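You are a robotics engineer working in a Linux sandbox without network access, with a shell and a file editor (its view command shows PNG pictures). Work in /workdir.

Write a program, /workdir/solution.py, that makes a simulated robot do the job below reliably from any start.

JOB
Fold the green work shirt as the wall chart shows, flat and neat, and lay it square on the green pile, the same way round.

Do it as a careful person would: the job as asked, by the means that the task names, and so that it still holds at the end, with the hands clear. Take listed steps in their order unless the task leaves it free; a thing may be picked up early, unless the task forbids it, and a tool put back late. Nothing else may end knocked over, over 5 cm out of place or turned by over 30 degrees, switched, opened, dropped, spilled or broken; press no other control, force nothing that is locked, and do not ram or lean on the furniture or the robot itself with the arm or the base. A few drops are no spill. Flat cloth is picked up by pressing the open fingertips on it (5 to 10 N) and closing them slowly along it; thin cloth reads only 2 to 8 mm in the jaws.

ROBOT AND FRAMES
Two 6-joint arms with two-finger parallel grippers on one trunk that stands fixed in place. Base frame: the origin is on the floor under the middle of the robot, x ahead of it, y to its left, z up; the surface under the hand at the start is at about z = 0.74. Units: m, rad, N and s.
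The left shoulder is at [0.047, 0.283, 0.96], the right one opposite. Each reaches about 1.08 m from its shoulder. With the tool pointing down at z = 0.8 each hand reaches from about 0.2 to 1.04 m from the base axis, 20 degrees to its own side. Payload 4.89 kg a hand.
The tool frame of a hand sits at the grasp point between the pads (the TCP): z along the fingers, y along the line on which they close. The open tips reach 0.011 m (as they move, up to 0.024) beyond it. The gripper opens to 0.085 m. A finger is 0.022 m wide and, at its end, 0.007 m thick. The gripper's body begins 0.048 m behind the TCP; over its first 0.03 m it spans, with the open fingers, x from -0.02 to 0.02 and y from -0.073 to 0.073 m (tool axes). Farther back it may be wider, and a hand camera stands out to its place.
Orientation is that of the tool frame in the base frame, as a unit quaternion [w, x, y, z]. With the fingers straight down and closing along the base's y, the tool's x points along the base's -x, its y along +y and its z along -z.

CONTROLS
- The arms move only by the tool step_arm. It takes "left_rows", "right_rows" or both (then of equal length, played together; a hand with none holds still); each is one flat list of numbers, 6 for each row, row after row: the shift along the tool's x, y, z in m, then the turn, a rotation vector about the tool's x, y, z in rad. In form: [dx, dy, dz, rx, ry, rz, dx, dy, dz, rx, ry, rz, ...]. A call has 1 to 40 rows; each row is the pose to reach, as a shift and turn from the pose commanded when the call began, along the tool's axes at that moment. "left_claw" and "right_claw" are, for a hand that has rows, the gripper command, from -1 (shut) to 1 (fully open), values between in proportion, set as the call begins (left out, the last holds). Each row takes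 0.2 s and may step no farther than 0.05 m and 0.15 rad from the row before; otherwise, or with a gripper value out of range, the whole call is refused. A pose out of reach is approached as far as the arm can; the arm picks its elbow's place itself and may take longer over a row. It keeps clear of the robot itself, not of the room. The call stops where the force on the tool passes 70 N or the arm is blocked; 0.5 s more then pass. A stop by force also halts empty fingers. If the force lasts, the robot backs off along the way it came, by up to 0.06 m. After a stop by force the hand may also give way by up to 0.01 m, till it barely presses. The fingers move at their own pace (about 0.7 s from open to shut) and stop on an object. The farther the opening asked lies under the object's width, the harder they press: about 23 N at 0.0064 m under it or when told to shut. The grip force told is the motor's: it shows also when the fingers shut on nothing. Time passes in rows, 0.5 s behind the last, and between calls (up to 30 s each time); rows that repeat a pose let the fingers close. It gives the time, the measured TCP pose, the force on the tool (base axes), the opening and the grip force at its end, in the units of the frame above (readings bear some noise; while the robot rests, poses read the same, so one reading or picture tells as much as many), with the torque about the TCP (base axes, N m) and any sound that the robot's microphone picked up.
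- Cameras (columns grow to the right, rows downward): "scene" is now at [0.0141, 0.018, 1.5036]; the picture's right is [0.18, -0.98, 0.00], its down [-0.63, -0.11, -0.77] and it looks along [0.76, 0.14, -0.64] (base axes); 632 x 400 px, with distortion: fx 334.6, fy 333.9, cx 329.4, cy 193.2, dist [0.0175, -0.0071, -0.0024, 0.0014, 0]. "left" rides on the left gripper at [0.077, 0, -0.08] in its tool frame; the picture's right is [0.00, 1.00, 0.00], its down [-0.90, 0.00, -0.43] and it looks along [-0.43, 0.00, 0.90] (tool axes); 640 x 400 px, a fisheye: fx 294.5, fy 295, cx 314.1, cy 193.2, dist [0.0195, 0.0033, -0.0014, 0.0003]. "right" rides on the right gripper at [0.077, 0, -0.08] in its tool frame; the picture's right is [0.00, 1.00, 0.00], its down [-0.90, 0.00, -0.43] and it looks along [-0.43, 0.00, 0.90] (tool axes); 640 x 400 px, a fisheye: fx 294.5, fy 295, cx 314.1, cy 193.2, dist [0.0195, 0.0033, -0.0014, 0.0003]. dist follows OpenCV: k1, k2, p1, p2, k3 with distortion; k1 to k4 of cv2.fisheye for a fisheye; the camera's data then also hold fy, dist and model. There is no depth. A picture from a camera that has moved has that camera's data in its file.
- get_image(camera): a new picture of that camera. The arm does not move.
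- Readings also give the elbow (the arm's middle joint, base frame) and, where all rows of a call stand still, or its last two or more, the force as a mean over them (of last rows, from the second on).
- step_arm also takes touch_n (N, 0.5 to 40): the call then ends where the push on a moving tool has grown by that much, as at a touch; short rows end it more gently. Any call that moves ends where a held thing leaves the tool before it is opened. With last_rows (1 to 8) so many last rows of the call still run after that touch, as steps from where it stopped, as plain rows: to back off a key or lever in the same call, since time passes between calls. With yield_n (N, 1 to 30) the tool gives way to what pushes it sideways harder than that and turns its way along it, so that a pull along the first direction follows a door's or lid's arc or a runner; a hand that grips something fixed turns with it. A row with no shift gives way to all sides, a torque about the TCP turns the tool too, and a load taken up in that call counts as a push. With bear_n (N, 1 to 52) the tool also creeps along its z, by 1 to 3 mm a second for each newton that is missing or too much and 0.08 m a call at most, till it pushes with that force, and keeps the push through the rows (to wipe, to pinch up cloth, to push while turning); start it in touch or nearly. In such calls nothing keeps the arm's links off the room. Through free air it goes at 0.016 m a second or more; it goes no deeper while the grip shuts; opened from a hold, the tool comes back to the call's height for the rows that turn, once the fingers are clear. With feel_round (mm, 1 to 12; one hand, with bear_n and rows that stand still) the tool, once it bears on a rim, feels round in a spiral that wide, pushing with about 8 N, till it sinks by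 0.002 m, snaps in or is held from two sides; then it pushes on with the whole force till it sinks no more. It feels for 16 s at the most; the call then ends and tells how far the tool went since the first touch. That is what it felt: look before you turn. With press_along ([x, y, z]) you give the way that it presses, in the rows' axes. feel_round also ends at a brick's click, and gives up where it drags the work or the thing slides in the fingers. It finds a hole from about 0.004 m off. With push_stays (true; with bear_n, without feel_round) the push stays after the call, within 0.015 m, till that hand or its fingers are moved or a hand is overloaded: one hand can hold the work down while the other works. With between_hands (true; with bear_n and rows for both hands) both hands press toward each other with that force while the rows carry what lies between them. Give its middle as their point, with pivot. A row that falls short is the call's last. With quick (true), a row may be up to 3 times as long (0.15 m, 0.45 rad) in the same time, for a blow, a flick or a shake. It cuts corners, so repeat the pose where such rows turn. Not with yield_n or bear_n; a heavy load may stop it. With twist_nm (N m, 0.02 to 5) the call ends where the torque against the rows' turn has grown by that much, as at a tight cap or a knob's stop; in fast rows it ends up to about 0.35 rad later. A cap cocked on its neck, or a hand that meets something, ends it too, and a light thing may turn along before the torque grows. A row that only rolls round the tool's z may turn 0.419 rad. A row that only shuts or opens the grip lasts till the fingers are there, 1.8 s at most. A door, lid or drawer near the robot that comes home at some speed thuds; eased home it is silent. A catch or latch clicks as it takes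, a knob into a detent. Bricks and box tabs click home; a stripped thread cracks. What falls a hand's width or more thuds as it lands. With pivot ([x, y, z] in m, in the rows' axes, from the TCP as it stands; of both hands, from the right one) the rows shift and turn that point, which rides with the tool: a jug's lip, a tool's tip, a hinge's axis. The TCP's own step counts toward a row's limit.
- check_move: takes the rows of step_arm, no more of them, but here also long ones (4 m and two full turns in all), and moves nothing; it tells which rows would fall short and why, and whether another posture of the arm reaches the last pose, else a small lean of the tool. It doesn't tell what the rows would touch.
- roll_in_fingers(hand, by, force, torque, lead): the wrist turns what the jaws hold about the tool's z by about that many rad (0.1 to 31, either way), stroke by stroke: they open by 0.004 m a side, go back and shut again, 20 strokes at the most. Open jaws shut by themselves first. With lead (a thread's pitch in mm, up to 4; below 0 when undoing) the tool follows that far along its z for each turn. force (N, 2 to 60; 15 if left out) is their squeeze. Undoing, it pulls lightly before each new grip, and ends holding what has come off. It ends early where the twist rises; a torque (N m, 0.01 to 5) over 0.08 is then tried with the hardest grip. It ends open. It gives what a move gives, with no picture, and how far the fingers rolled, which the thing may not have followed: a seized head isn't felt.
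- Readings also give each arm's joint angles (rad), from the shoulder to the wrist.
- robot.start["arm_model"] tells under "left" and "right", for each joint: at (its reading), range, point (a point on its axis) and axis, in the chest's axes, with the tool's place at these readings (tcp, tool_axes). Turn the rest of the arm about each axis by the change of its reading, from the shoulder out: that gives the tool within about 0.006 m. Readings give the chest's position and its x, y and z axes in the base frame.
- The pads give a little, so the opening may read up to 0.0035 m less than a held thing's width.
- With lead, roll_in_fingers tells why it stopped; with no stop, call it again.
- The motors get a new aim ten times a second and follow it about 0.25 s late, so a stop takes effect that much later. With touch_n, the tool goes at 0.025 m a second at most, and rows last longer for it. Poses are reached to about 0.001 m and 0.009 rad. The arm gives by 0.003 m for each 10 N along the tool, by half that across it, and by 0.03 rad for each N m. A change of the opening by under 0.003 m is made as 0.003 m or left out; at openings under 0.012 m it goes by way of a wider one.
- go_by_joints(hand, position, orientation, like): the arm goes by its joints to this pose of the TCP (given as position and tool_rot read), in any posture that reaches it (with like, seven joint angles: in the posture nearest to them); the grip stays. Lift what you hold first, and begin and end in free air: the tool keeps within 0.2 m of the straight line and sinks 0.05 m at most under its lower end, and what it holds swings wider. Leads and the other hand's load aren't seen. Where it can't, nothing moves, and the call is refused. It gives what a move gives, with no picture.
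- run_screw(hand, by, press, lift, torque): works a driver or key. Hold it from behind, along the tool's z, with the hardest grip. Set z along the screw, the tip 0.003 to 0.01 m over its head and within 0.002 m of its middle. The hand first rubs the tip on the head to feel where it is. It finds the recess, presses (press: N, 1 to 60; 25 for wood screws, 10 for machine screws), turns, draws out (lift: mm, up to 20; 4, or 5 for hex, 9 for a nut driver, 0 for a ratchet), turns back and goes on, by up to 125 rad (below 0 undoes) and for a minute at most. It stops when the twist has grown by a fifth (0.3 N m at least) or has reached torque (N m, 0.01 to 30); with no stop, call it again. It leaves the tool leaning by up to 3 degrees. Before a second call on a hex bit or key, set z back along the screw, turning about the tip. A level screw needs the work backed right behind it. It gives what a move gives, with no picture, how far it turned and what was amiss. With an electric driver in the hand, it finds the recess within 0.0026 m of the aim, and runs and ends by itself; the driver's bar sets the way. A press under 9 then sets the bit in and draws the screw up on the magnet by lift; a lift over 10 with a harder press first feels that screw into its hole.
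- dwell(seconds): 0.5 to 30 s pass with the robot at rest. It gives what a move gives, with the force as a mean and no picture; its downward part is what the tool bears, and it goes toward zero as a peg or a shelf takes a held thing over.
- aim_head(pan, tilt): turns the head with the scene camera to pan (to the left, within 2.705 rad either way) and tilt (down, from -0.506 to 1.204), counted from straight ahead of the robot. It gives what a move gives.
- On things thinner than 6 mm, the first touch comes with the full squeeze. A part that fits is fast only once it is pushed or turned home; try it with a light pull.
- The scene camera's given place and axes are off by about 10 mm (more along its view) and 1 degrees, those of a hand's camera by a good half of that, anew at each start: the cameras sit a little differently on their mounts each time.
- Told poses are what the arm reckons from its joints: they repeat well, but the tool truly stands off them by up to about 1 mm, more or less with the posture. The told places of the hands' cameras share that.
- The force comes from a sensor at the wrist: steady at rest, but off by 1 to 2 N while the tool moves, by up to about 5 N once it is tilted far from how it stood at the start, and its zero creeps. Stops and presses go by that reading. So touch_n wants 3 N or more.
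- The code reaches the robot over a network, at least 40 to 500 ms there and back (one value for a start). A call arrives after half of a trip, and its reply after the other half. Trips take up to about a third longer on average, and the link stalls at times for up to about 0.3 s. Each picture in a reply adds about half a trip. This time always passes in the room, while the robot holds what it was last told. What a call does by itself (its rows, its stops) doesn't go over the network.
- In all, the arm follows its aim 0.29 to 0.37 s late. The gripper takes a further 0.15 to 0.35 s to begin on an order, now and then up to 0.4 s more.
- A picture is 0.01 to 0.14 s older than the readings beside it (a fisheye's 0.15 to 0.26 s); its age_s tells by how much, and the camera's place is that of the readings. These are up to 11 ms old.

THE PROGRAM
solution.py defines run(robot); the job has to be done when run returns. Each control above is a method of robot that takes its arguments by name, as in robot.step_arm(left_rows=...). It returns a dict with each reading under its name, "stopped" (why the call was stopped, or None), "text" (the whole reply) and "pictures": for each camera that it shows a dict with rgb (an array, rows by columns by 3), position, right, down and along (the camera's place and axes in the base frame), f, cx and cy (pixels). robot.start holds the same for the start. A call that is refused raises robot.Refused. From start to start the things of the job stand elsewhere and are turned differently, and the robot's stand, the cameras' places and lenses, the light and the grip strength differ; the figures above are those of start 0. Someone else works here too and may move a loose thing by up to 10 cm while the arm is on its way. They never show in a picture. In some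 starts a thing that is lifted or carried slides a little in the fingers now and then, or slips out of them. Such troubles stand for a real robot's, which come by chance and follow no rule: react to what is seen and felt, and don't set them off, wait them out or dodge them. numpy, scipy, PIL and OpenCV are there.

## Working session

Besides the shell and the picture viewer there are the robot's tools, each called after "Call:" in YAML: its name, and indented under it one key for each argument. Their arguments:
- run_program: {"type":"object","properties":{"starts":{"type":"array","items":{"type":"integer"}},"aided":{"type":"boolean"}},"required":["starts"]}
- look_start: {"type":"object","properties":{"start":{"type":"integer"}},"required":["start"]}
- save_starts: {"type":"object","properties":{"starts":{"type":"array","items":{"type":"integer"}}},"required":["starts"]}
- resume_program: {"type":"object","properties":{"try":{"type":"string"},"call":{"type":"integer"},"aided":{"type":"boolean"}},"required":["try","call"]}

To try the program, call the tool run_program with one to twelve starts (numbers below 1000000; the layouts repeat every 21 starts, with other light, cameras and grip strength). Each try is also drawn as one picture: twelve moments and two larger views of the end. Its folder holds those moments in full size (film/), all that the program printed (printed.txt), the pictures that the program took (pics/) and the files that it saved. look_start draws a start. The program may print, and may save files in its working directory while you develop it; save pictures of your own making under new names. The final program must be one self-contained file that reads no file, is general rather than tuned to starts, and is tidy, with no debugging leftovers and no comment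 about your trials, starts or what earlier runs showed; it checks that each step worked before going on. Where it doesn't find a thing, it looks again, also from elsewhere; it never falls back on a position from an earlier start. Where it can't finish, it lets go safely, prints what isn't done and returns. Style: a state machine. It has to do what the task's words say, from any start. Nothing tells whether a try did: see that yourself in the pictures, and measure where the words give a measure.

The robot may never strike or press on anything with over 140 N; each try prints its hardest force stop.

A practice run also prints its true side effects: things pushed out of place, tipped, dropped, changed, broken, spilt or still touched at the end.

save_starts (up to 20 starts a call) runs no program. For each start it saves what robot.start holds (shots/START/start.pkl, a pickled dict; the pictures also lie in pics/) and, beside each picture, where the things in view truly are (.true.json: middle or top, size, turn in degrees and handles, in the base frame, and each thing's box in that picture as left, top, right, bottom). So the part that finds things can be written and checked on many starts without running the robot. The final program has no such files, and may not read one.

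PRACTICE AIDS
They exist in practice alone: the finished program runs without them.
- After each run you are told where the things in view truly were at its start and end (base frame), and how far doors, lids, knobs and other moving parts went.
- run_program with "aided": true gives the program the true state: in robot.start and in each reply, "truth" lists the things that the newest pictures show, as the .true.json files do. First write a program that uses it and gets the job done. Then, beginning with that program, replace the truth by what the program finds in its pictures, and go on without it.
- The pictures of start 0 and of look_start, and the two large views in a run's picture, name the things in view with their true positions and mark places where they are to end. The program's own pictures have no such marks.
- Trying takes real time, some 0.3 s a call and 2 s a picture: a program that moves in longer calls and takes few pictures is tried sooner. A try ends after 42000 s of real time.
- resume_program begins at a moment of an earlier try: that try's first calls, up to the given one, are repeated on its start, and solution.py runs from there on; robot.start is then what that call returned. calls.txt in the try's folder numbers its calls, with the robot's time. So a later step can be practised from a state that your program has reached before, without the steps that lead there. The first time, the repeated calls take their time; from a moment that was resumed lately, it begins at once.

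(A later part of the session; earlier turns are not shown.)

```bash
cd /workdir; cat src/s9_debug.py; cat dev/mkdebug.py; cat dev/endkin.py
```

```text
# ================================================================ practice only
import time as _time, pickle as _pickle, base64 as _b64
_LOG = open('log.txt', 'w')
_T0 = _time.time()
_NOW = {'state': 'start', 'n': 0}
exec(_VARIANTS)


def log(*a):
    print(*a, file=_LOG, flush=True)


def _r(v, k=3):
    return np.round(np.asarray(v, float), k).tolist()


class Logged:
    def __init__(self, robot):
        self.r, self.start, self.Refused, self.last = robot, robot.start, robot.Refused, None
        self.note('start', robot.start, {})

    def note(self, name, r, k):
        extra = {a: b for a, b in k.items() if not a.endswith('_rows')}
        rows = max([len(b) // 6 for a, b in k.items() if a.endswith('_rows')] + [0])
        log(f"#{_NOW['n']} {_NOW['state']} {name} rows={rows} {extra} t={r.get('time')} wall={_time.time() - _T0:.0f} stopped={r.get('stopped')}")
        if name == 'step_arm':
            for h in HANDS:
                if h + '_rows' in k:
                    log('    ', h, _r(r[h + '_position'], 4), 'F', _r(r[h + '_wrist_force'], 1), 'w', r[h + '_gripper_width'])
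        for t in r.get('truth') or []:
            if t['name'] == 'green work shirt' and t != self.last or 'folded green' in t['name'] and (name == 'start' or _NOW['state'] in ('measure_packet', 'return_pile') and name == 'get_image' and k['camera'] == 'right'):
                if t['name'] == 'green work shirt':
                    self.last = t
                log('     T', {a: b for a, b in t.items() if a != 'box'})

    def __getattr__(self, name):
        def call(**k):
            try:
                r = getattr(self.r, name)(**k)
            except self.Refused as e:
                log('REFUSED', name, e)
                raise
            _NOW['n'] += 1
            self.note(name, r, k)
            return r
        return call


def expect(condition, otherwise):
    if not condition:
        log('UNLIKE', otherwise)
        if not any(k in otherwise for k in LAX):
            raise Unlike(otherwise)


def _freeze(o):
    if isinstance(o, View):
        return ('__obj__', 'View', {'wood': _freeze(np.array(o.wood))})
    if type(o).__name__ in ('Box', 'Print', 'Room', 'Arms', 'Eyes', 'Job'):
        return ('__obj__', type(o).__name__, {k: _freeze(v) for k, v in vars(o).items() if k not in ('robot', 'room') and not callable(v)})
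    if type(o) is dict:
        return {k: _freeze(v) for k, v in o.items() if k not in ('pictures', 'truth', 'text', 'arm_model')}
    if type(o) in (tuple, list):
        return [_freeze(v) for v in o]
    if isinstance(o, np.ndarray):
        return ('__arr__', o.tolist())
    if isinstance(o, np.generic):
        return o.item()
    return o


def _thaw(o):
    if isinstance(o, tuple) and o and o[0] == '__obj__':
        x = globals()[o[1]].__new__(globals()[o[1]])
        x.__dict__.update({k: _thaw(v) for k, v in o[2].items()})
        return x
    if isinstance(o, tuple) and o and o[0] == '__arr__':
        return np.array(o[1])
    if type(o) in (tuple, list):
        return [_thaw(v) for v in o]
    if type(o) is dict:
        return {k: _thaw(v) for k, v in o.items()}
    return o


def _wrap_state(name):
    f = getattr(Job, name)

    def g(self):
        _NOW['state'] = name
        log('=====', name, self.arms.state['time'])
        with open('states.txt', 'a') as out:
            print(repr((_NOW['n'], name, _freeze(self), _freeze(self.room))), file=out)
        if self.arms.state['time'] > STOP_AT or name in UNTIL and _NOW.get('begun'):
            print('stopped before', name)
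            return None
        _NOW['begun'] = True
        if FORCE == 'tail' and name == 'lay_half_folded' and not _NOW.get('forced'):
            _NOW['forced'] = 1
            raise Unlike('forced')
        try:
            return f(self)
        except (Trouble, Unlike) as e:
            if isinstance(e, Unlike) and name in END_ON:
                print('ended in', name, e)
                return None
            raise
        except Exception as e:
            import traceback
            log(traceback.format_exc())
            print('crash', repr(e))
            return None
    g.__name__ = name
    setattr(Job, name, g)


_look, _move, _pinch, _stretch = Job.look, Arms.move, Arms.pinch, Arms.stretch
_LATE = ('smooth_first_side', 'fold_second_side', 'fold_hem_up', 'make_room', 'turn_over')


def _closeups(self, at, d=0.14):
    stop = {h: vantage(h, at + [0.0, d * SIDE[h]], -SIDE[h] * QUARTER, 0.24) for h in HANDS if span(h, at + [0.0, d * SIDE[h]]) < 0.95}
    back = {h: self.arms.here(h) for h in stop}
    _move(self.arms, [stop], rest=2)
    for h in stop:
        self.robot.get_image(camera=h)
    if len(stop) == 2:
        _move(self.arms, [back])


def _scan(self):
    pile = self.room.pile
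    base = vantage(RIGHT, pile.middle, pile.angle + QUARTER, 0.33)
    for d, e in ((-0.06, 0.02), (0.0, -0.04), (0.06, 0.02)):
        _move(self.arms, [{RIGHT: base.shifted(*(d * pile.along + e * pile.across), 0)}], rest=2, opening=FULL_OPENING)
        log('     scan')
        self.robot.get_image(camera=RIGHT)


def _look2(self, targets, inward=0.0):
    views = _look(self, targets, inward)
    if _NOW['state'] in _LATE + ('check', 'measure_packet'):
        self.robot.get_image(camera='scene')
    if _NOW['state'] == 'check' and SCAN:
        _scan(self)
    if _NOW['state'] in CLOSE and _NOW.get('closed') != _NOW['state']:
        _NOW['closed'] = _NOW['state']
        _closeups(self, self.room.pile.middle if _NOW['state'] == 'check' else self.shirt_at)
    return views


def _move2(self, stops, *a, **k):
    _move(self, stops, *a, **k)
    if len(self.shut) and _NOW['state'] in ('hang_by_hem', 'lay_face_down', 'lay_diagonal', 'swap_hands') + _LATE:
        self.robot.get_image(camera='scene')
        if _NOW['state'] in SEE:
            for h in HANDS:
                self.robot.get_image(camera=h)


_pat = Arms.pat


def _pat2(self, stops):
    self.robot.get_image(camera='scene')
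    _pat(self, stops)


Arms.pat = _pat2


def _pinch2(self, spots, *a, **k):
    log('     pinch', {h: (_r(a.position), round(float(a.yaw), 2)) for h, a in spots.items()})
    _pinch(self, spots, *a, **k)
    if _NOW['state'] in SEE:
        for h in spots:
            self.robot.get_image(camera=h)


def _stretch2(self, most):
    r = _stretch(self, most)
    log('     stretch', round(r, 4))
    return r


_hanging = Job.hanging


def _hanging2(self, top, kind):
    d = _hanging(self, top, kind)
    log('     hanging', kind, len(d), _r(np.percentile(d, [0, 50, 100])) if len(d) else None)
    if FORCE == 'swap' and kind == PALE and not _NOW.get('forced'):
        _NOW['forced'] = 1
        return np.full(100, PRINT_AT)
    return d


Job.hanging = _hanging2
Job.look, Arms.move, Arms.pinch, Arms.stretch = _look2, _move2, _pinch2, _stretch2
exec(_EXTRA)
for _n in [n for n, f in vars(Job).items() if n in STATES or n.startswith('x_')]:
    _wrap_state(_n)


def run(robot):
    globals().update(COMMON)
    if RESUME:
        _NOW['n'], name, job, room = RESUME
        job, room, robot = _thaw(job), _thaw(room), Logged(robot)
        job.robot = job.arms.robot = job.eyes.robot = robot
        job.room = job.arms.room = room
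        job.after_return = None
        for v in job.eyes.first.values():
            v.wood = np.array(v.wood)
        job.run(getattr(job, BEGIN or name))
        return
    key = round(robot.start['left_position'][0], 4)
    globals().update(VARIANTS.get(key, {}))
    log('variant', VARIANTS.get(key))
    job = Job(Logged(robot))
    job.run(job.survey)
"""mkdebug.py [run state[:k] key=value ...]: debug build; with a run, one that resumes at the k-th entry of a state."""
import pickle,sys,ast,os
G={}; exec(open('/workdir/src/variants.py').read(),G)
V={round(pickle.load(open(f'/workdir/shots/{n%21}/start.pkl','rb'))['left_position'][0],4):v for n,v in G['V'].items()}
assert len(V)==len(G['V'])
res=None; C=G['COMMON']
if len(sys.argv)>2:
    name,_,k=sys.argv[2].partition(':')
    res=[r for r in (eval(l,{"array":lambda x:("__arr__",x)}) for l in open(f'/workdir/runs/{sys.argv[1]}/states.txt')) if r[1]==name][int(k or 0)]
    print('resume',sys.argv[1],'call',res[0])
    for a in sys.argv[3:]:
        k,v=a.split('=',1)
        try: C[k]=eval(v,{})
        except Exception: C[k]=v
STATES='survey take_heap take_any take_packet take_tail pinch_tail lay_diagonal take_collar hand_over take_hem lay_half_folded take_second_corner hang_by_hem swap_hands take_shoulder lay_face_down smooth_first_side fold_second_side fold_hem_up measure_packet make_room fetch_pile turn_over smooth_chest check return_pile clear_up'.split()+G.get('MORE',[])
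d=open('/workdir/src/s9_debug.py').read().replace('exec(_VARIANTS)',f"VARIANTS = {V!r}\nCOMMON = {C!r}\nRESUME = {res!r}\nSTATES = {STATES!r}")
d=d.replace('exec(_EXTRA)',open('/workdir/src/extra.py').read())
open('/workdir/solution.py','w').write(open('/workdir/built.py').read()+d); print('starts',list(G['V']))
"""kinematics of the end phase with ideal perception in all layouts"""
import sys,os,pickle
G={}; exec(''.join(open('/workdir/src/'+f).read() for f in('s1_geom.py','s2_vision.py','s3_motion.py','s4_states.py')),G); globals().update(G)
L={0:(.34,.43,(.68,-.424),-5),1:(.39,.08,(.748,-.757),-4),2:(.29,.08,(.565,-.752),13),3:(.29,.38,(.585,-.416),-10),4:(.24,.43,(.566,-.399),-10),5:(.19,.38,(.464,-.38),0),6:(.34,.33,(.657,-.50),-10),7:(.24,.48,(.503,-.384),-1),8:(.19,.38,(.566,-.456),-7),9:(.44,.03,(.771,-.797),3),10:(.19,.38,(.56,-.416),20),11:(.39,.18,(.731,-.606),14),12:(.29,.18,(.611,-.627),-2),13:(.29,.38,(.559,-.472),7),14:(.24,.33,(.462,-.44),-1),15:(.29,.38,(.667,-.446),-4),16:(.34,.33,(.626,-.529),11),17:(.19,.38,(.484,-.481),8),18:(.34,.43,(.599,-.332),-1),19:(.34,.33,(.685,-.51),11),20:(.24,.33,(.597,-.516),7)}
class Bot:
    class Refused(Exception): pass
    start={h+k:v for h,y in((LEFT,.24),(RIGHT,-.2)) for k,v in(('_position',vec(.5,y,1.1)),('_tool_rot',[0,0,1,0]),('_gripper_width',.005),('_wrist_force',[0,0,5.]))}
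    start['time']=0
G['Eyes']=lambda r:None
def trial(n,shift=(0,0),dyaw=0,verbose=False,why=False):
    xf,yp,pc,yaw=L[n]; job=Job(Bot); room=job.room; arms=job.arms
    room.front,room.back,room.wall,room.left,room.tall=xf,xf+.79,yp-1.034,yp+.004,yp+.175
    a=np.radians(yaw+dyaw); pc=vec(*pc)+shift; room.pile=Box(pc,a,.36,.286,Print(pc-.027*heading(a),.034,a)); W={}; now=['']; rows=[0]
    def play(track,opening=None,**feel):
        for i in range(len(next(iter(track.values())))):
            rows[0]+=1; old={h:(arms.position[h],arms.yaw[h],arms.lean[h]) for h in HANDS}
            for t in(.5,1):
                B={}; w=W.setdefault(now[0],dict(apart=9,clear=9,stretch=0,near=9,side=0,roll=0))
                for h in HANDS:
                    p,y,l=[o+(q-o)*t for o,q in zip(old[h],track[h][i])] if h in track else old[h]
                    b,st,sw,ro=[x[0] for x in arm_shape(h,p,tool_frame(y,l)[None])]; B[h]=b
                    ro+=2*np.pi*np.round((angle_of(p-arm_base(h))-y-ro)/(2*np.pi))
                    c=room.clearance(b[2:-1])-BALL_RADII[2:-1]
                    if why and c.min()<-.005: print(now[0],h,c.argmin()+2,b[c.argmin()+2].round(2),c.min().round(3),p.round(2),round(y,2),l.round(2))
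                    w['clear']=min(w['clear'],(room.clearance(b[2:-1])-BALL_RADII[2:-1]).min()); w['stretch']=max(w['stretch'],st); w['near']=min(w['near'],st); w['side']=max(w['side'],abs(sw)); w['roll']=max(w['roll'],abs(ro))
                D=np.linalg.norm(B[LEFT][:,None]-B[RIGHT],axis=2)-BALL_RADII[:,None]-BALL_RADII; w['apart']=min(w['apart'],D.min())
            for h in track: arms.position[h],arms.yaw[h],arms.lean[h]=track[h][i]
            if verbose: print(now[0],{h:(arms.position[h].round(2).tolist(),round(arms.yaw[h],2),arms.lean[h].round(2).tolist()) for h in HANDS},round(D.min(),3),np.unravel_index(D.argmin(),D.shape))
    arms.play=play; arms.read_pose=lambda *a,**k:None
    near=max(xf+.08,.39)-.04; hem=room.left-.03; origin=vec(near,hem); up=vec(0,-1.); across=vec(1.,0)
    drag=max(np.clip(room.right()+.06-(hem-COLLAR_AT),0,.13),1.15*(span(LEFT,origin+.03*across+.6*up)-1.03))
    mid=origin+up*(COLLAR_AT-.18-drag)+across*.135; out=[]
    def look(t,i=0.):
        stop={hand: vantage(hand, vec(*target), -SIDE[hand]*i) for hand,target in t.items()}
        if any(h in arms.shut or arms.height(h)<.15 for h in stop): arms.let_go(list(stop),[stop])
        else: arms.half_turns.update(dict.fromkeys(stop,0.)); arms.move([stop])
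    job.look=look
    try:
        for _ in range(6):
            now[0]='measure'; look({LEFT:mid+[0,.12],RIGHT:(mid+[0,-.25]+room.pile.middle)/2},QUARTER); job.packet=Box(mid,-QUARTER,.36,.275)
            if job.lack_of_room()>.025: now[0]='room'; out.append('room%.2f'%job.lack_of_room()); job.make_room(); mid=job.shirt_at; look({LEFT:mid+[0,.12],RIGHT:(mid+[0,-.25]+room.pile.middle)/2},QUARTER)
            elif norm(job.shift_into_reach())>.025: now[0]='fetch'; out.append('fetch%s'%job.shift_into_reach().round(2)); job.fetch_pile()
            else: break
        out.append('gap%.2f'%(mid[1]-.18-room.right()))
        job.shoulders={h:job.packet.at(.172,-SIDE[h]*.11) for h in HANDS}
        now[0]='turn'; job.turn_over(); now[0]='pat'; job.smooth_chest(); now[0]='check'; job.look_at_pile()
        while job.pile_is_away(): now[0]='back'; job.slide_pile(job.pile_home-room.pile.middle,.5); job.look_at_pile()
    except Unlike as e: out.append('UNLIKE '+now[0]+' '+str(e))
    bad=[f'{s}:{k}={v:.3f}' for s,w in W.items() for k,v in w.items() if dict(apart=v<.012,clear=v<-.001,stretch=v>.807,near=v<.19,side=v>.89,roll=v>3.0)[k]]
    print(n,'drag%.2f'%drag,*out,'rows',rows[0],'|',*bad,flush=True)
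if __name__=='__main__':
    o=eval(sys.argv[2]) if len(sys.argv)>2 else {}
    for n in eval(sys.argv[1]): trial(n,**o)
```

```bash
cd /workdir; for s in 26 31 39 28; do echo "=== $s"; cat runs/017_start$s/printed.txt | head -20; grep -n -A14 "===== fold_hem_up" runs/017_start$s/log.txt | cut -c1-260 | head -10; grep -A22 "fold_hem_up" runs/017_start$s/log.txt | grep -v get_image | tail -32 | cut -c1-220; done
```

```text
=== 26
fold_hem_up: the left hand fell short of its aim
hand_over: stopped in row 10 (left hand): the arm was blocked (arm near the other arm); the commanded pose is now the measured one
stopped before take_tail
Not done: the shirt does not lie folded on the pile.
180:===== fold_hem_up 125.0
181-#60 fold_hem_up step_arm rows=11 {'quick': True, 'left_claw': 0.0588235294117645, 'right_claw': 0.0588235294117645} t=129.5 wall=4865 stopped=None
182-     left [0.4931, 0.1787, 1.1808] F [0.7, -0.3, -0.6] w 0.045
183-     right [0.4925, -0.1591, 1.1792] F [0.3, -0.2, -0.3] w 0.0453
184-     T {'name': 'green work shirt', 'centre': [0.503, -0.018, 0.751], 'corners': [[0.365, 0.331, 0.749], [0.375, -0.297, 0.797], [0.638, -0.299, 0.786], [0.614, 0.35, 0.747]], 'top_z': 0.806, 'own_corners': [[0.488, 0.338, 0.748], [0.593, 0.344, 0.75], [0.
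185-#61 fold_hem_up get_image rows=0 {'camera': 'left'} t=None wall=4868 stopped=None
186-#62 fold_hem_up get_image rows=0 {'camera': 'right'} t=None wall=4870 stopped=None
187-#63 fold_hem_up get_image rows=0 {'camera': 'scene'} t=None wall=4872 stopped=None
188-     pinch {'left': ([0.398, 0.321, 0.745], 0.0), 'right': ([0.587, 0.337, 0.745], 0.0)}
189-#64 fold_hem_up step_arm rows=9 {'quick': True, 'left_claw': -0.05882352941176472, 'right_claw': -0.05882352941176472} t=134.1 wall=4898 stopped=None
===== fold_hem_up 125.0
#60 fold_hem_up step_arm rows=11 {'quick': True, 'left_claw': 0.0588235294117645, 'right_claw': 0.0588235294117645} t=129.5 wall=4865 stopped=None
     left [0.4931, 0.1787, 1.1808] F [0.7, -0.3, -0.6] w 0.045
     right [0.4925, -0.1591, 1.1792] F [0.3, -0.2, -0.3] w 0.0453
     T {'name': 'green work shirt', 'centre': [0.503, -0.018, 0.751], 'corners': [[0.365, 0.331, 0.749], [0.375, -0.297, 0.797], [0.638, -0.299, 0.786], [0.614, 0.35, 0.747]], 'top_z': 0.806, 'own_corners': [[0.488, 0.33
     pinch {'left': ([0.398, 0.321, 0.745], 0.0), 'right': ([0.587, 0.337, 0.745], 0.0)}
#64 fold_hem_up step_arm rows=9 {'quick': True, 'left_claw': -0.05882352941176472, 'right_claw': -0.05882352941176472} t=134.1 wall=4898 stopped=None
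     left [0.3948, 0.3214, 0.7671] F [-0.5, -0.2, 4.8] w 0.04
     right [0.585, 0.3369, 0.7665] F [-0.6, 0.2, 2.9] w 0.04
     T {'name': 'green work shirt', 'centre': [0.503, -0.018, 0.751], 'corners': [[0.367, 0.33, 0.751], [0.375, -0.297, 0.797], [0.638, -0.299, 0.786], [0.613, 0.35, 0.748]], 'top_z': 0.806, 'own_corners': [[0.488, 0.338
#65 fold_hem_up step_arm rows=1 {'bear_n': 6.5} t=135.3 wall=4943 stopped=None
     left [0.3949, 0.3213, 0.767] F [-0.7, 0.7, 5.6] w 0.04
     right [0.5851, 0.3371, 0.7663] F [-0.3, -0.5, 3.6] w 0.0403
#66 fold_hem_up step_arm rows=1 {'bear_n': 6.5, 'left_claw': -1.0, 'right_claw': -1.0} t=137.3 wall=5027 stopped=None
     left [0.3947, 0.3209, 0.7682] F [0.0, -1.9, 7.5] w 0.0043
     right [0.5856, 0.3369, 0.7677] F [-0.6, -1.6, 6.7] w 0.0025
     T {'name': 'green work shirt', 'centre': [0.502, -0.007, 0.751], 'corners': [[0.365, 0.326, 0.756], [0.376, -0.29, 0.798], [0.637, -0.294, 0.786], [0.617, 0.348, 0.75]], 'top_z': 0.807, 'own_corners': [[0.484, 0.35,
#67 fold_hem_up step_arm rows=19 {'quick': True, 'left_claw': -1.0, 'right_claw': -1.0} t=138.7 wall=5084 stopped=None
     left [0.3875, 0.3448, 0.8103] F [0.0, -0.6, -0.8] w 0.0043
     right [0.5906, 0.3599, 0.805] F [0.2, -0.7, -0.5] w 0.0025
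     T {'name': 'green work shirt', 'centre': [0.498, 0.018, 0.752], 'corners': [[0.356, 0.351, 0.802], [0.378, -0.269, 0.795], [0.639, -0.268, 0.779], [0.602, 0.384, 0.775]], 'top_z': 0.808, 'own_corners': [[0.466, 0.37
===== hand_over 138.7
#68 hand_over step_arm rows=14 {'quick': True, 'left_claw': 0.0588235294117645} t=142.1 wall=5199 stopped=stopped in row 10 (left hand): the arm was blocked (arm near the other arm); the commanded pose is now the measure
     left [0.3885, 0.3482, 1.0207] F [0.2, -0.2, -0.5] w 0.045
     T {'name': 'green work shirt', 'centre': [0.498, 0.018, 0.75], 'corners': [[0.346, 0.364, 0.749], [0.378, -0.269, 0.795], [0.639, -0.268, 0.779], [0.603, 0.384, 0.775]], 'top_z': 0.808, 'own_corners': [[0.469, 0.377
===== take_tail 142.1
=== 31
fold_hem_up: the left hand fell short of its aim
hand_over: stopped in row 10 (left hand): the arm was blocked (arm near the other arm); the commanded pose is now the measured one
stopped before take_tail
Not done: the shirt does not lie folded on the pile.
178:===== fold_hem_up 117.7
179-#60 fold_hem_up step_arm rows=11 {'quick': True, 'left_claw': 0.0588235294117645, 'right_claw': 0.0588235294117645} t=122.0 wall=4614 stopped=None
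180-     left [0.4898, 0.1732, 1.1806] F [0.1, -0.7, 0.4] w 0.0444
181-     right [0.491, -0.164, 1.18] F [0.0, -0.2, -0.3] w 0.0448
182-     T {'name': 'green work shirt', 'centre': [0.498, -0.019, 0.749], 'corners': [[0.359, 0.329, 0.748], [0.365, -0.308, 0.758], [0.62, -0.279, 0.791], [0.621, 0.337, 0.752]], 'top_z': 0.801, 'own_corners': [[0.481, 0.337, 0.754], [0.59, 0.337, 0.753], [0.
183-#61 fold_hem_up get_image rows=0 {'camera': 'left'} t=None wall=4616 stopped=None
184-#62 fold_hem_up get_image rows=0 {'camera': 'right'} t=None wall=4618 stopped=None
185-#63 fold_hem_up get_image rows=0 {'camera': 'scene'} t=None wall=4619 stopped=None
186-     pinch {'left': ([0.393, 0.319, 0.745], -0.02), 'right': ([0.591, 0.327, 0.745], -0.02)}
187-#64 fold_hem_up step_arm rows=9 {'quick': True, 'left_claw': -0.05882352941176472, 'right_claw': -0.05882352941176472} t=126.2 wall=4643 stopped=None
===== fold_hem_up 117.7
#60 fold_hem_up step_arm rows=11 {'quick': True, 'left_claw': 0.0588235294117645, 'right_claw': 0.0588235294117645} t=122.0 wall=4614 stopped=None
     left [0.4898, 0.1732, 1.1806] F [0.1, -0.7, 0.4] w 0.0444
     right [0.491, -0.164, 1.18] F [0.0, -0.2, -0.3] w 0.0448
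     T {'name': 'green work shirt', 'centre': [0.498, -0.019, 0.749], 'corners': [[0.359, 0.329, 0.748], [0.365, -0.308, 0.758], [0.62, -0.279, 0.791], [0.621, 0.337, 0.752]], 'top_z': 0.801, 'own_corners': [[0.481, 0.33
     pinch {'left': ([0.393, 0.319, 0.745], -0.02), 'right': ([0.591, 0.327, 0.745], -0.02)}
#64 fold_hem_up step_arm rows=9 {'quick': True, 'left_claw': -0.05882352941176472, 'right_claw': -0.05882352941176472} t=126.2 wall=4643 stopped=None
     left [0.3911, 0.3201, 0.7671] F [0.0, 0.6, 6.2] w 0.0408
     right [0.5903, 0.3277, 0.7669] F [-0.1, 0.1, 2.5] w 0.04
     T {'name': 'green work shirt', 'centre': [0.498, -0.019, 0.749], 'corners': [[0.358, 0.329, 0.744], [0.365, -0.308, 0.758], [0.62, -0.279, 0.791], [0.626, 0.337, 0.747]], 'top_z': 0.801, 'own_corners': [[0.48, 0.337
#65 fold_hem_up step_arm rows=1 {'bear_n': 6.5} t=127.3 wall=4678 stopped=None
     left [0.391, 0.3203, 0.7671] F [0.5, 0.1, 6.0] w 0.0408
     right [0.5901, 0.3275, 0.7664] F [0.6, 0.8, 4.8] w 0.04
     T {'name': 'green work shirt', 'centre': [0.498, -0.019, 0.749], 'corners': [[0.358, 0.329, 0.744], [0.365, -0.308, 0.758], [0.62, -0.279, 0.791], [0.626, 0.337, 0.747]], 'top_z': 0.801, 'own_corners': [[0.48, 0.337
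#66 fold_hem_up step_arm rows=1 {'bear_n': 6.5, 'left_claw': -1.0, 'right_claw': -1.0} t=129.2 wall=4746 stopped=None
     left [0.3918, 0.3197, 0.7688] F [0.6, -1.7, 7.8] w 0.0052
     right [0.5905, 0.3271, 0.7679] F [0.2, -1.5, 6.8] w 0.0036
     T {'name': 'green work shirt', 'centre': [0.497, -0.009, 0.748], 'corners': [[0.366, 0.336, 0.755], [0.367, -0.301, 0.758], [0.578, -0.312, 0.781], [0.623, 0.341, 0.743]], 'top_z': 0.8, 'own_corners': [[0.466, 0.346
#67 fold_hem_up step_arm rows=19 {'quick': True, 'left_claw': -1.0, 'right_claw': -1.0} t=130.8 wall=4806 stopped=None
     left [0.385, 0.3511, 0.8178] F [0.2, -0.8, -0.7] w 0.0048
     right [0.5959, 0.3541, 0.8084] F [0.9, -0.2, -1.8] w 0.0032
     T {'name': 'green work shirt', 'centre': [0.487, 0.022, 0.751], 'corners': [[0.359, 0.366, 0.808], [0.364, -0.278, 0.749], [0.61, -0.25, 0.791], [0.617, 0.363, 0.793]], 'top_z': 0.822, 'own_corners': [[0.456, 0.376,
===== hand_over 130.8
#68 hand_over step_arm rows=13 {'quick': True, 'left_claw': 0.0588235294117645} t=134.0 wall=4908 stopped=stopped in row 10 (left hand): the arm was blocked (arm near the other arm); the commanded pose is now the measure
     left [0.3983, 0.3574, 1.0336] F [0.5, -0.6, -0.1] w 0.0448
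     T {'name': 'green work shirt', 'centre': [0.487, 0.022, 0.748], 'corners': [[0.342, 0.374, 0.746], [0.364, -0.278, 0.749], [0.61, -0.25, 0.791], [0.617, 0.363, 0.793]], 'top_z': 0.808, 'own_corners': [[0.455, 0.382,
===== take_tail 134.0
=== 39
fold_hem_up: the left hand fell short of its aim
stopped before take_any
Not done: the shirt does not lie folded on the pile.
178:===== fold_hem_up 119.4
179-#59 fold_hem_up step_arm rows=11 {'quick': True, 'left_claw': 0.0588235294117645, 'right_claw': 0.0588235294117645} t=123.9 wall=4605 stopped=None
180-     left [0.5224, 0.2299, 1.1809] F [-0.1, -0.1, -0.3] w 0.0453
181-     right [0.5222, -0.1081, 1.1798] F [0.3, -0.8, 1.0] w 0.0449
182-     T {'name': 'green work shirt', 'centre': [0.527, 0.035, 0.75], 'corners': [[0.394, 0.386, 0.755], [0.401, -0.242, 0.777], [0.655, -0.243, 0.79], [0.654, 0.398, 0.754]], 'top_z': 0.806, 'own_corners': [[0.506, 0.393, 0.758], [0.591, 0.394, 0.762], [0.4
183-#60 fold_hem_up get_image rows=0 {'camera': 'left'} t=None wall=4607 stopped=None
184-#61 fold_hem_up get_image rows=0 {'camera': 'right'} t=None wall=4610 stopped=None
185-#62 fold_hem_up get_image rows=0 {'camera': 'scene'} t=None wall=4612 stopped=None
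186-     pinch {'left': ([0.624, 0.388, 0.745], -0.01), 'right': ([0.425, 0.374, 0.745], -0.01)}
187-#63 fold_hem_up step_arm rows=9 {'quick': True, 'left_claw': -0.05882352941176472, 'right_claw': -0.05882352941176472} t=128.6 wall=4634 stopped=None
===== fold_hem_up 119.4
#59 fold_hem_up step_arm rows=11 {'quick': True, 'left_claw': 0.0588235294117645, 'right_claw': 0.0588235294117645} t=123.9 wall=4605 stopped=None
     left [0.5224, 0.2299, 1.1809] F [-0.1, -0.1, -0.3] w 0.0453
     right [0.5222, -0.1081, 1.1798] F [0.3, -0.8, 1.0] w 0.0449
     T {'name': 'green work shirt', 'centre': [0.527, 0.035, 0.75], 'corners': [[0.394, 0.386, 0.755], [0.401, -0.242, 0.777], [0.655, -0.243, 0.79], [0.654, 0.398, 0.754]], 'top_z': 0.806, 'own_corners': [[0.506, 0.393,
     pinch {'left': ([0.624, 0.388, 0.745], -0.01), 'right': ([0.425, 0.374, 0.745], -0.01)}
#63 fold_hem_up step_arm rows=9 {'quick': True, 'left_claw': -0.05882352941176472, 'right_claw': -0.05882352941176472} t=128.6 wall=4634 stopped=None
     left [0.6293, 0.3876, 0.7672] F [-0.2, 0.8, 6.1] w 0.0407
     right [0.4247, 0.374, 0.767] F [-0.3, 0.1, 3.2] w 0.0396
     T {'name': 'green work shirt', 'centre': [0.527, 0.035, 0.75], 'corners': [[0.396, 0.386, 0.742], [0.401, -0.242, 0.777], [0.655, -0.243, 0.79], [0.657, 0.395, 0.753]], 'top_z': 0.806, 'own_corners': [[0.506, 0.393,
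#64 fold_hem_up step_arm rows=1 {'bear_n': 6.5, 'left_claw': -1.0, 'right_claw': -1.0} t=130.4 wall=4703 stopped=None
     left [0.6301, 0.3873, 0.769] F [0.9, -1.0, 6.3] w 0.0039
     right [0.4252, 0.3739, 0.768] F [0.1, -1.6, 7.4] w 0.0032
     T {'name': 'green work shirt', 'centre': [0.528, 0.045, 0.75], 'corners': [[0.399, 0.392, 0.753], [0.401, -0.236, 0.776], [0.655, -0.243, 0.79], [0.646, 0.403, 0.748]], 'top_z': 0.806, 'own_corners': [[0.506, 0.4, 0
#65 fold_hem_up step_arm rows=19 {'quick': True, 'left_claw': -1.0, 'right_claw': -1.0} t=132.6 wall=4784 stopped=None
     left [0.6353, 0.4882, 0.898] F [-0.1, -0.4, -0.4] w 0.0039
     right [0.403, 0.4641, 0.8864] F [2.2, 0.5, 1.3] w 0.0028
     T {'name': 'green work shirt', 'centre': [0.533, 0.17, 0.764], 'corners': [[0.394, 0.476, 0.871], [0.397, -0.11, 0.747], [0.67, -0.125, 0.751], [0.66, 0.49, 0.88]], 'top_z': 0.899, 'own_corners': [[0.484, 0.484, 0.8
===== hand_over 132.6
#66 hand_over step_arm rows=13 {'quick': True, 'left_claw': 0.0588235294117645} t=136.7 wall=4919 stopped=None
     left [0.4999, 0.3999, 1.1826] F [0.2, 0.4, 0.2] w 0.0449
     T {'name': 'green work shirt', 'centre': [0.528, 0.17, 0.755], 'corners': [[0.396, 0.475, 0.87], [0.397, -0.11, 0.747], [0.671, -0.125, 0.751], [0.632, 0.535, 0.742]], 'top_z': 0.897, 'own_corners': [[0.452, 0.498, 
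#67 hand_over step_arm rows=18 {'quick': True, 'right_claw': -1.0} t=141.5 wall=5063 stopped=None
     right [0.6334, -0.0719, 1.5741] F [0.3, 0.5, -1.3] w 0.0023
     T {'name': 'green work shirt', 'centre': [0.655, -0.093, 1.143], 'corners': [[0.545, -0.093, 1.024], [0.653, -0.193, 0.97], [0.754, -0.141, 0.864], [0.686, 0.002, 0.94]], 'top_z': 1.586, 'own_corners': [[0.609, -0.0
#68 hand_over step_arm rows=22 {'quick': True, 'right_claw': -1.0} t=146.9 wall=5218 stopped=None
     right [0.4635, 0.0805, 0.7925] F [1.2, -1.0, 0.6] w 0.0023
     T {'name': 'green work shirt', 'centre': [0.738, -0.022, 0.766], 'corners': [[0.463, 0.041, 0.761], [0.885, -0.12, 0.75], [0.947, 0.028, 0.746], [0.46, 0.137, 0.749]], 'top_z': 0.839, 'own_corners': [[0.459, 0.128, 
===== take_any 146.9
=== 28
ended in fold_hem_up the cloth is out of reach
Not done: the shirt does not lie folded on the pile.
180:===== fold_hem_up 122.6
181-#60 fold_hem_up step_arm rows=11 {'quick': True, 'left_claw': 0.0588235294117645, 'right_claw': 0.0588235294117645} t=126.9 wall=4708 stopped=None
182-     left [0.4963, 0.276, 1.181] F [0.7, -0.1, 0.6] w 0.0449
183-     right [0.4963, -0.0612, 1.1798] F [-0.9, 0.6, -0.7] w 0.0451
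184-     T {'name': 'green work shirt', 'centre': [0.501, 0.079, 0.747], 'corners': [[0.362, 0.428, 0.746], [0.367, -0.212, 0.752], [0.642, -0.208, 0.747], [0.62, 0.444, 0.749]], 'top_z': 0.771, 'own_corners': [[0.486, 0.436, 0.748], [0.57, 0.436, 0.754], [0.4
185-#61 fold_hem_up get_image rows=0 {'camera': 'left'} t=None wall=4711 stopped=None
186-#62 fold_hem_up get_image rows=0 {'camera': 'right'} t=None wall=4713 stopped=None
187-#63 fold_hem_up get_image rows=0 {'camera': 'scene'} t=None wall=4714 stopped=None
188-     pinch {'left': ([0.59, 0.437, 0.745], -0.01), 'right': ([0.397, 0.418, 0.745], -0.01)}
===== fold_hem_up 122.6
#60 fold_hem_up step_arm rows=11 {'quick': True, 'left_claw': 0.0588235294117645, 'right_claw': 0.0588235294117645} t=126.9 wall=4708 stopped=None
     left [0.4963, 0.276, 1.181] F [0.7, -0.1, 0.6] w 0.0449
     right [0.4963, -0.0612, 1.1798] F [-0.9, 0.6, -0.7] w 0.0451
     T {'name': 'green work shirt', 'centre': [0.501, 0.079, 0.747], 'corners': [[0.362, 0.428, 0.746], [0.367, -0.212, 0.752], [0.642, -0.208, 0.747], [0.62, 0.444, 0.749]], 'top_z': 0.771, 'own_corners': [[0.486, 0.436
     pinch {'left': ([0.59, 0.437, 0.745], -0.01), 'right': ([0.397, 0.418, 0.745], -0.01)}
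```

```bash
cd /workdir; ls runs/017_start26; tail -n 30 runs/017_start26/calls.txt | cut -c1-400
```

```text
calls.txt
film
film.png
log.txt
pics
printed.txt
solution.py
states.txt
39 81.7 s get_image
40 88.0 s step_arm
41 88.3 s get_image
42 93.1 s step_arm
43 93.4 s get_image
44 93.9 s get_image
45 94.4 s get_image
46 97.0 s step_arm
47 97.3 s get_image
48 99.5 s step_arm
49 103.9 s step_arm
50 104.2 s get_image
51 109.8 s step_arm
52 110.1 s get_image
53 110.6 s get_image
54 111.1 s get_image
55 113.8 s step_arm
56 115.0 s step_arm
57 120.9 s step_arm
58 125.0 s step_arm
59 125.3 s get_image
60 129.5 s step_arm
61 129.8 s get_image
62 130.3 s get_image
63 130.8 s get_image
64 134.1 s step_arm
65 135.3 s step_arm
66 137.3 s step_arm
67 138.7 s step_arm
68 142.1 s step_arm
```

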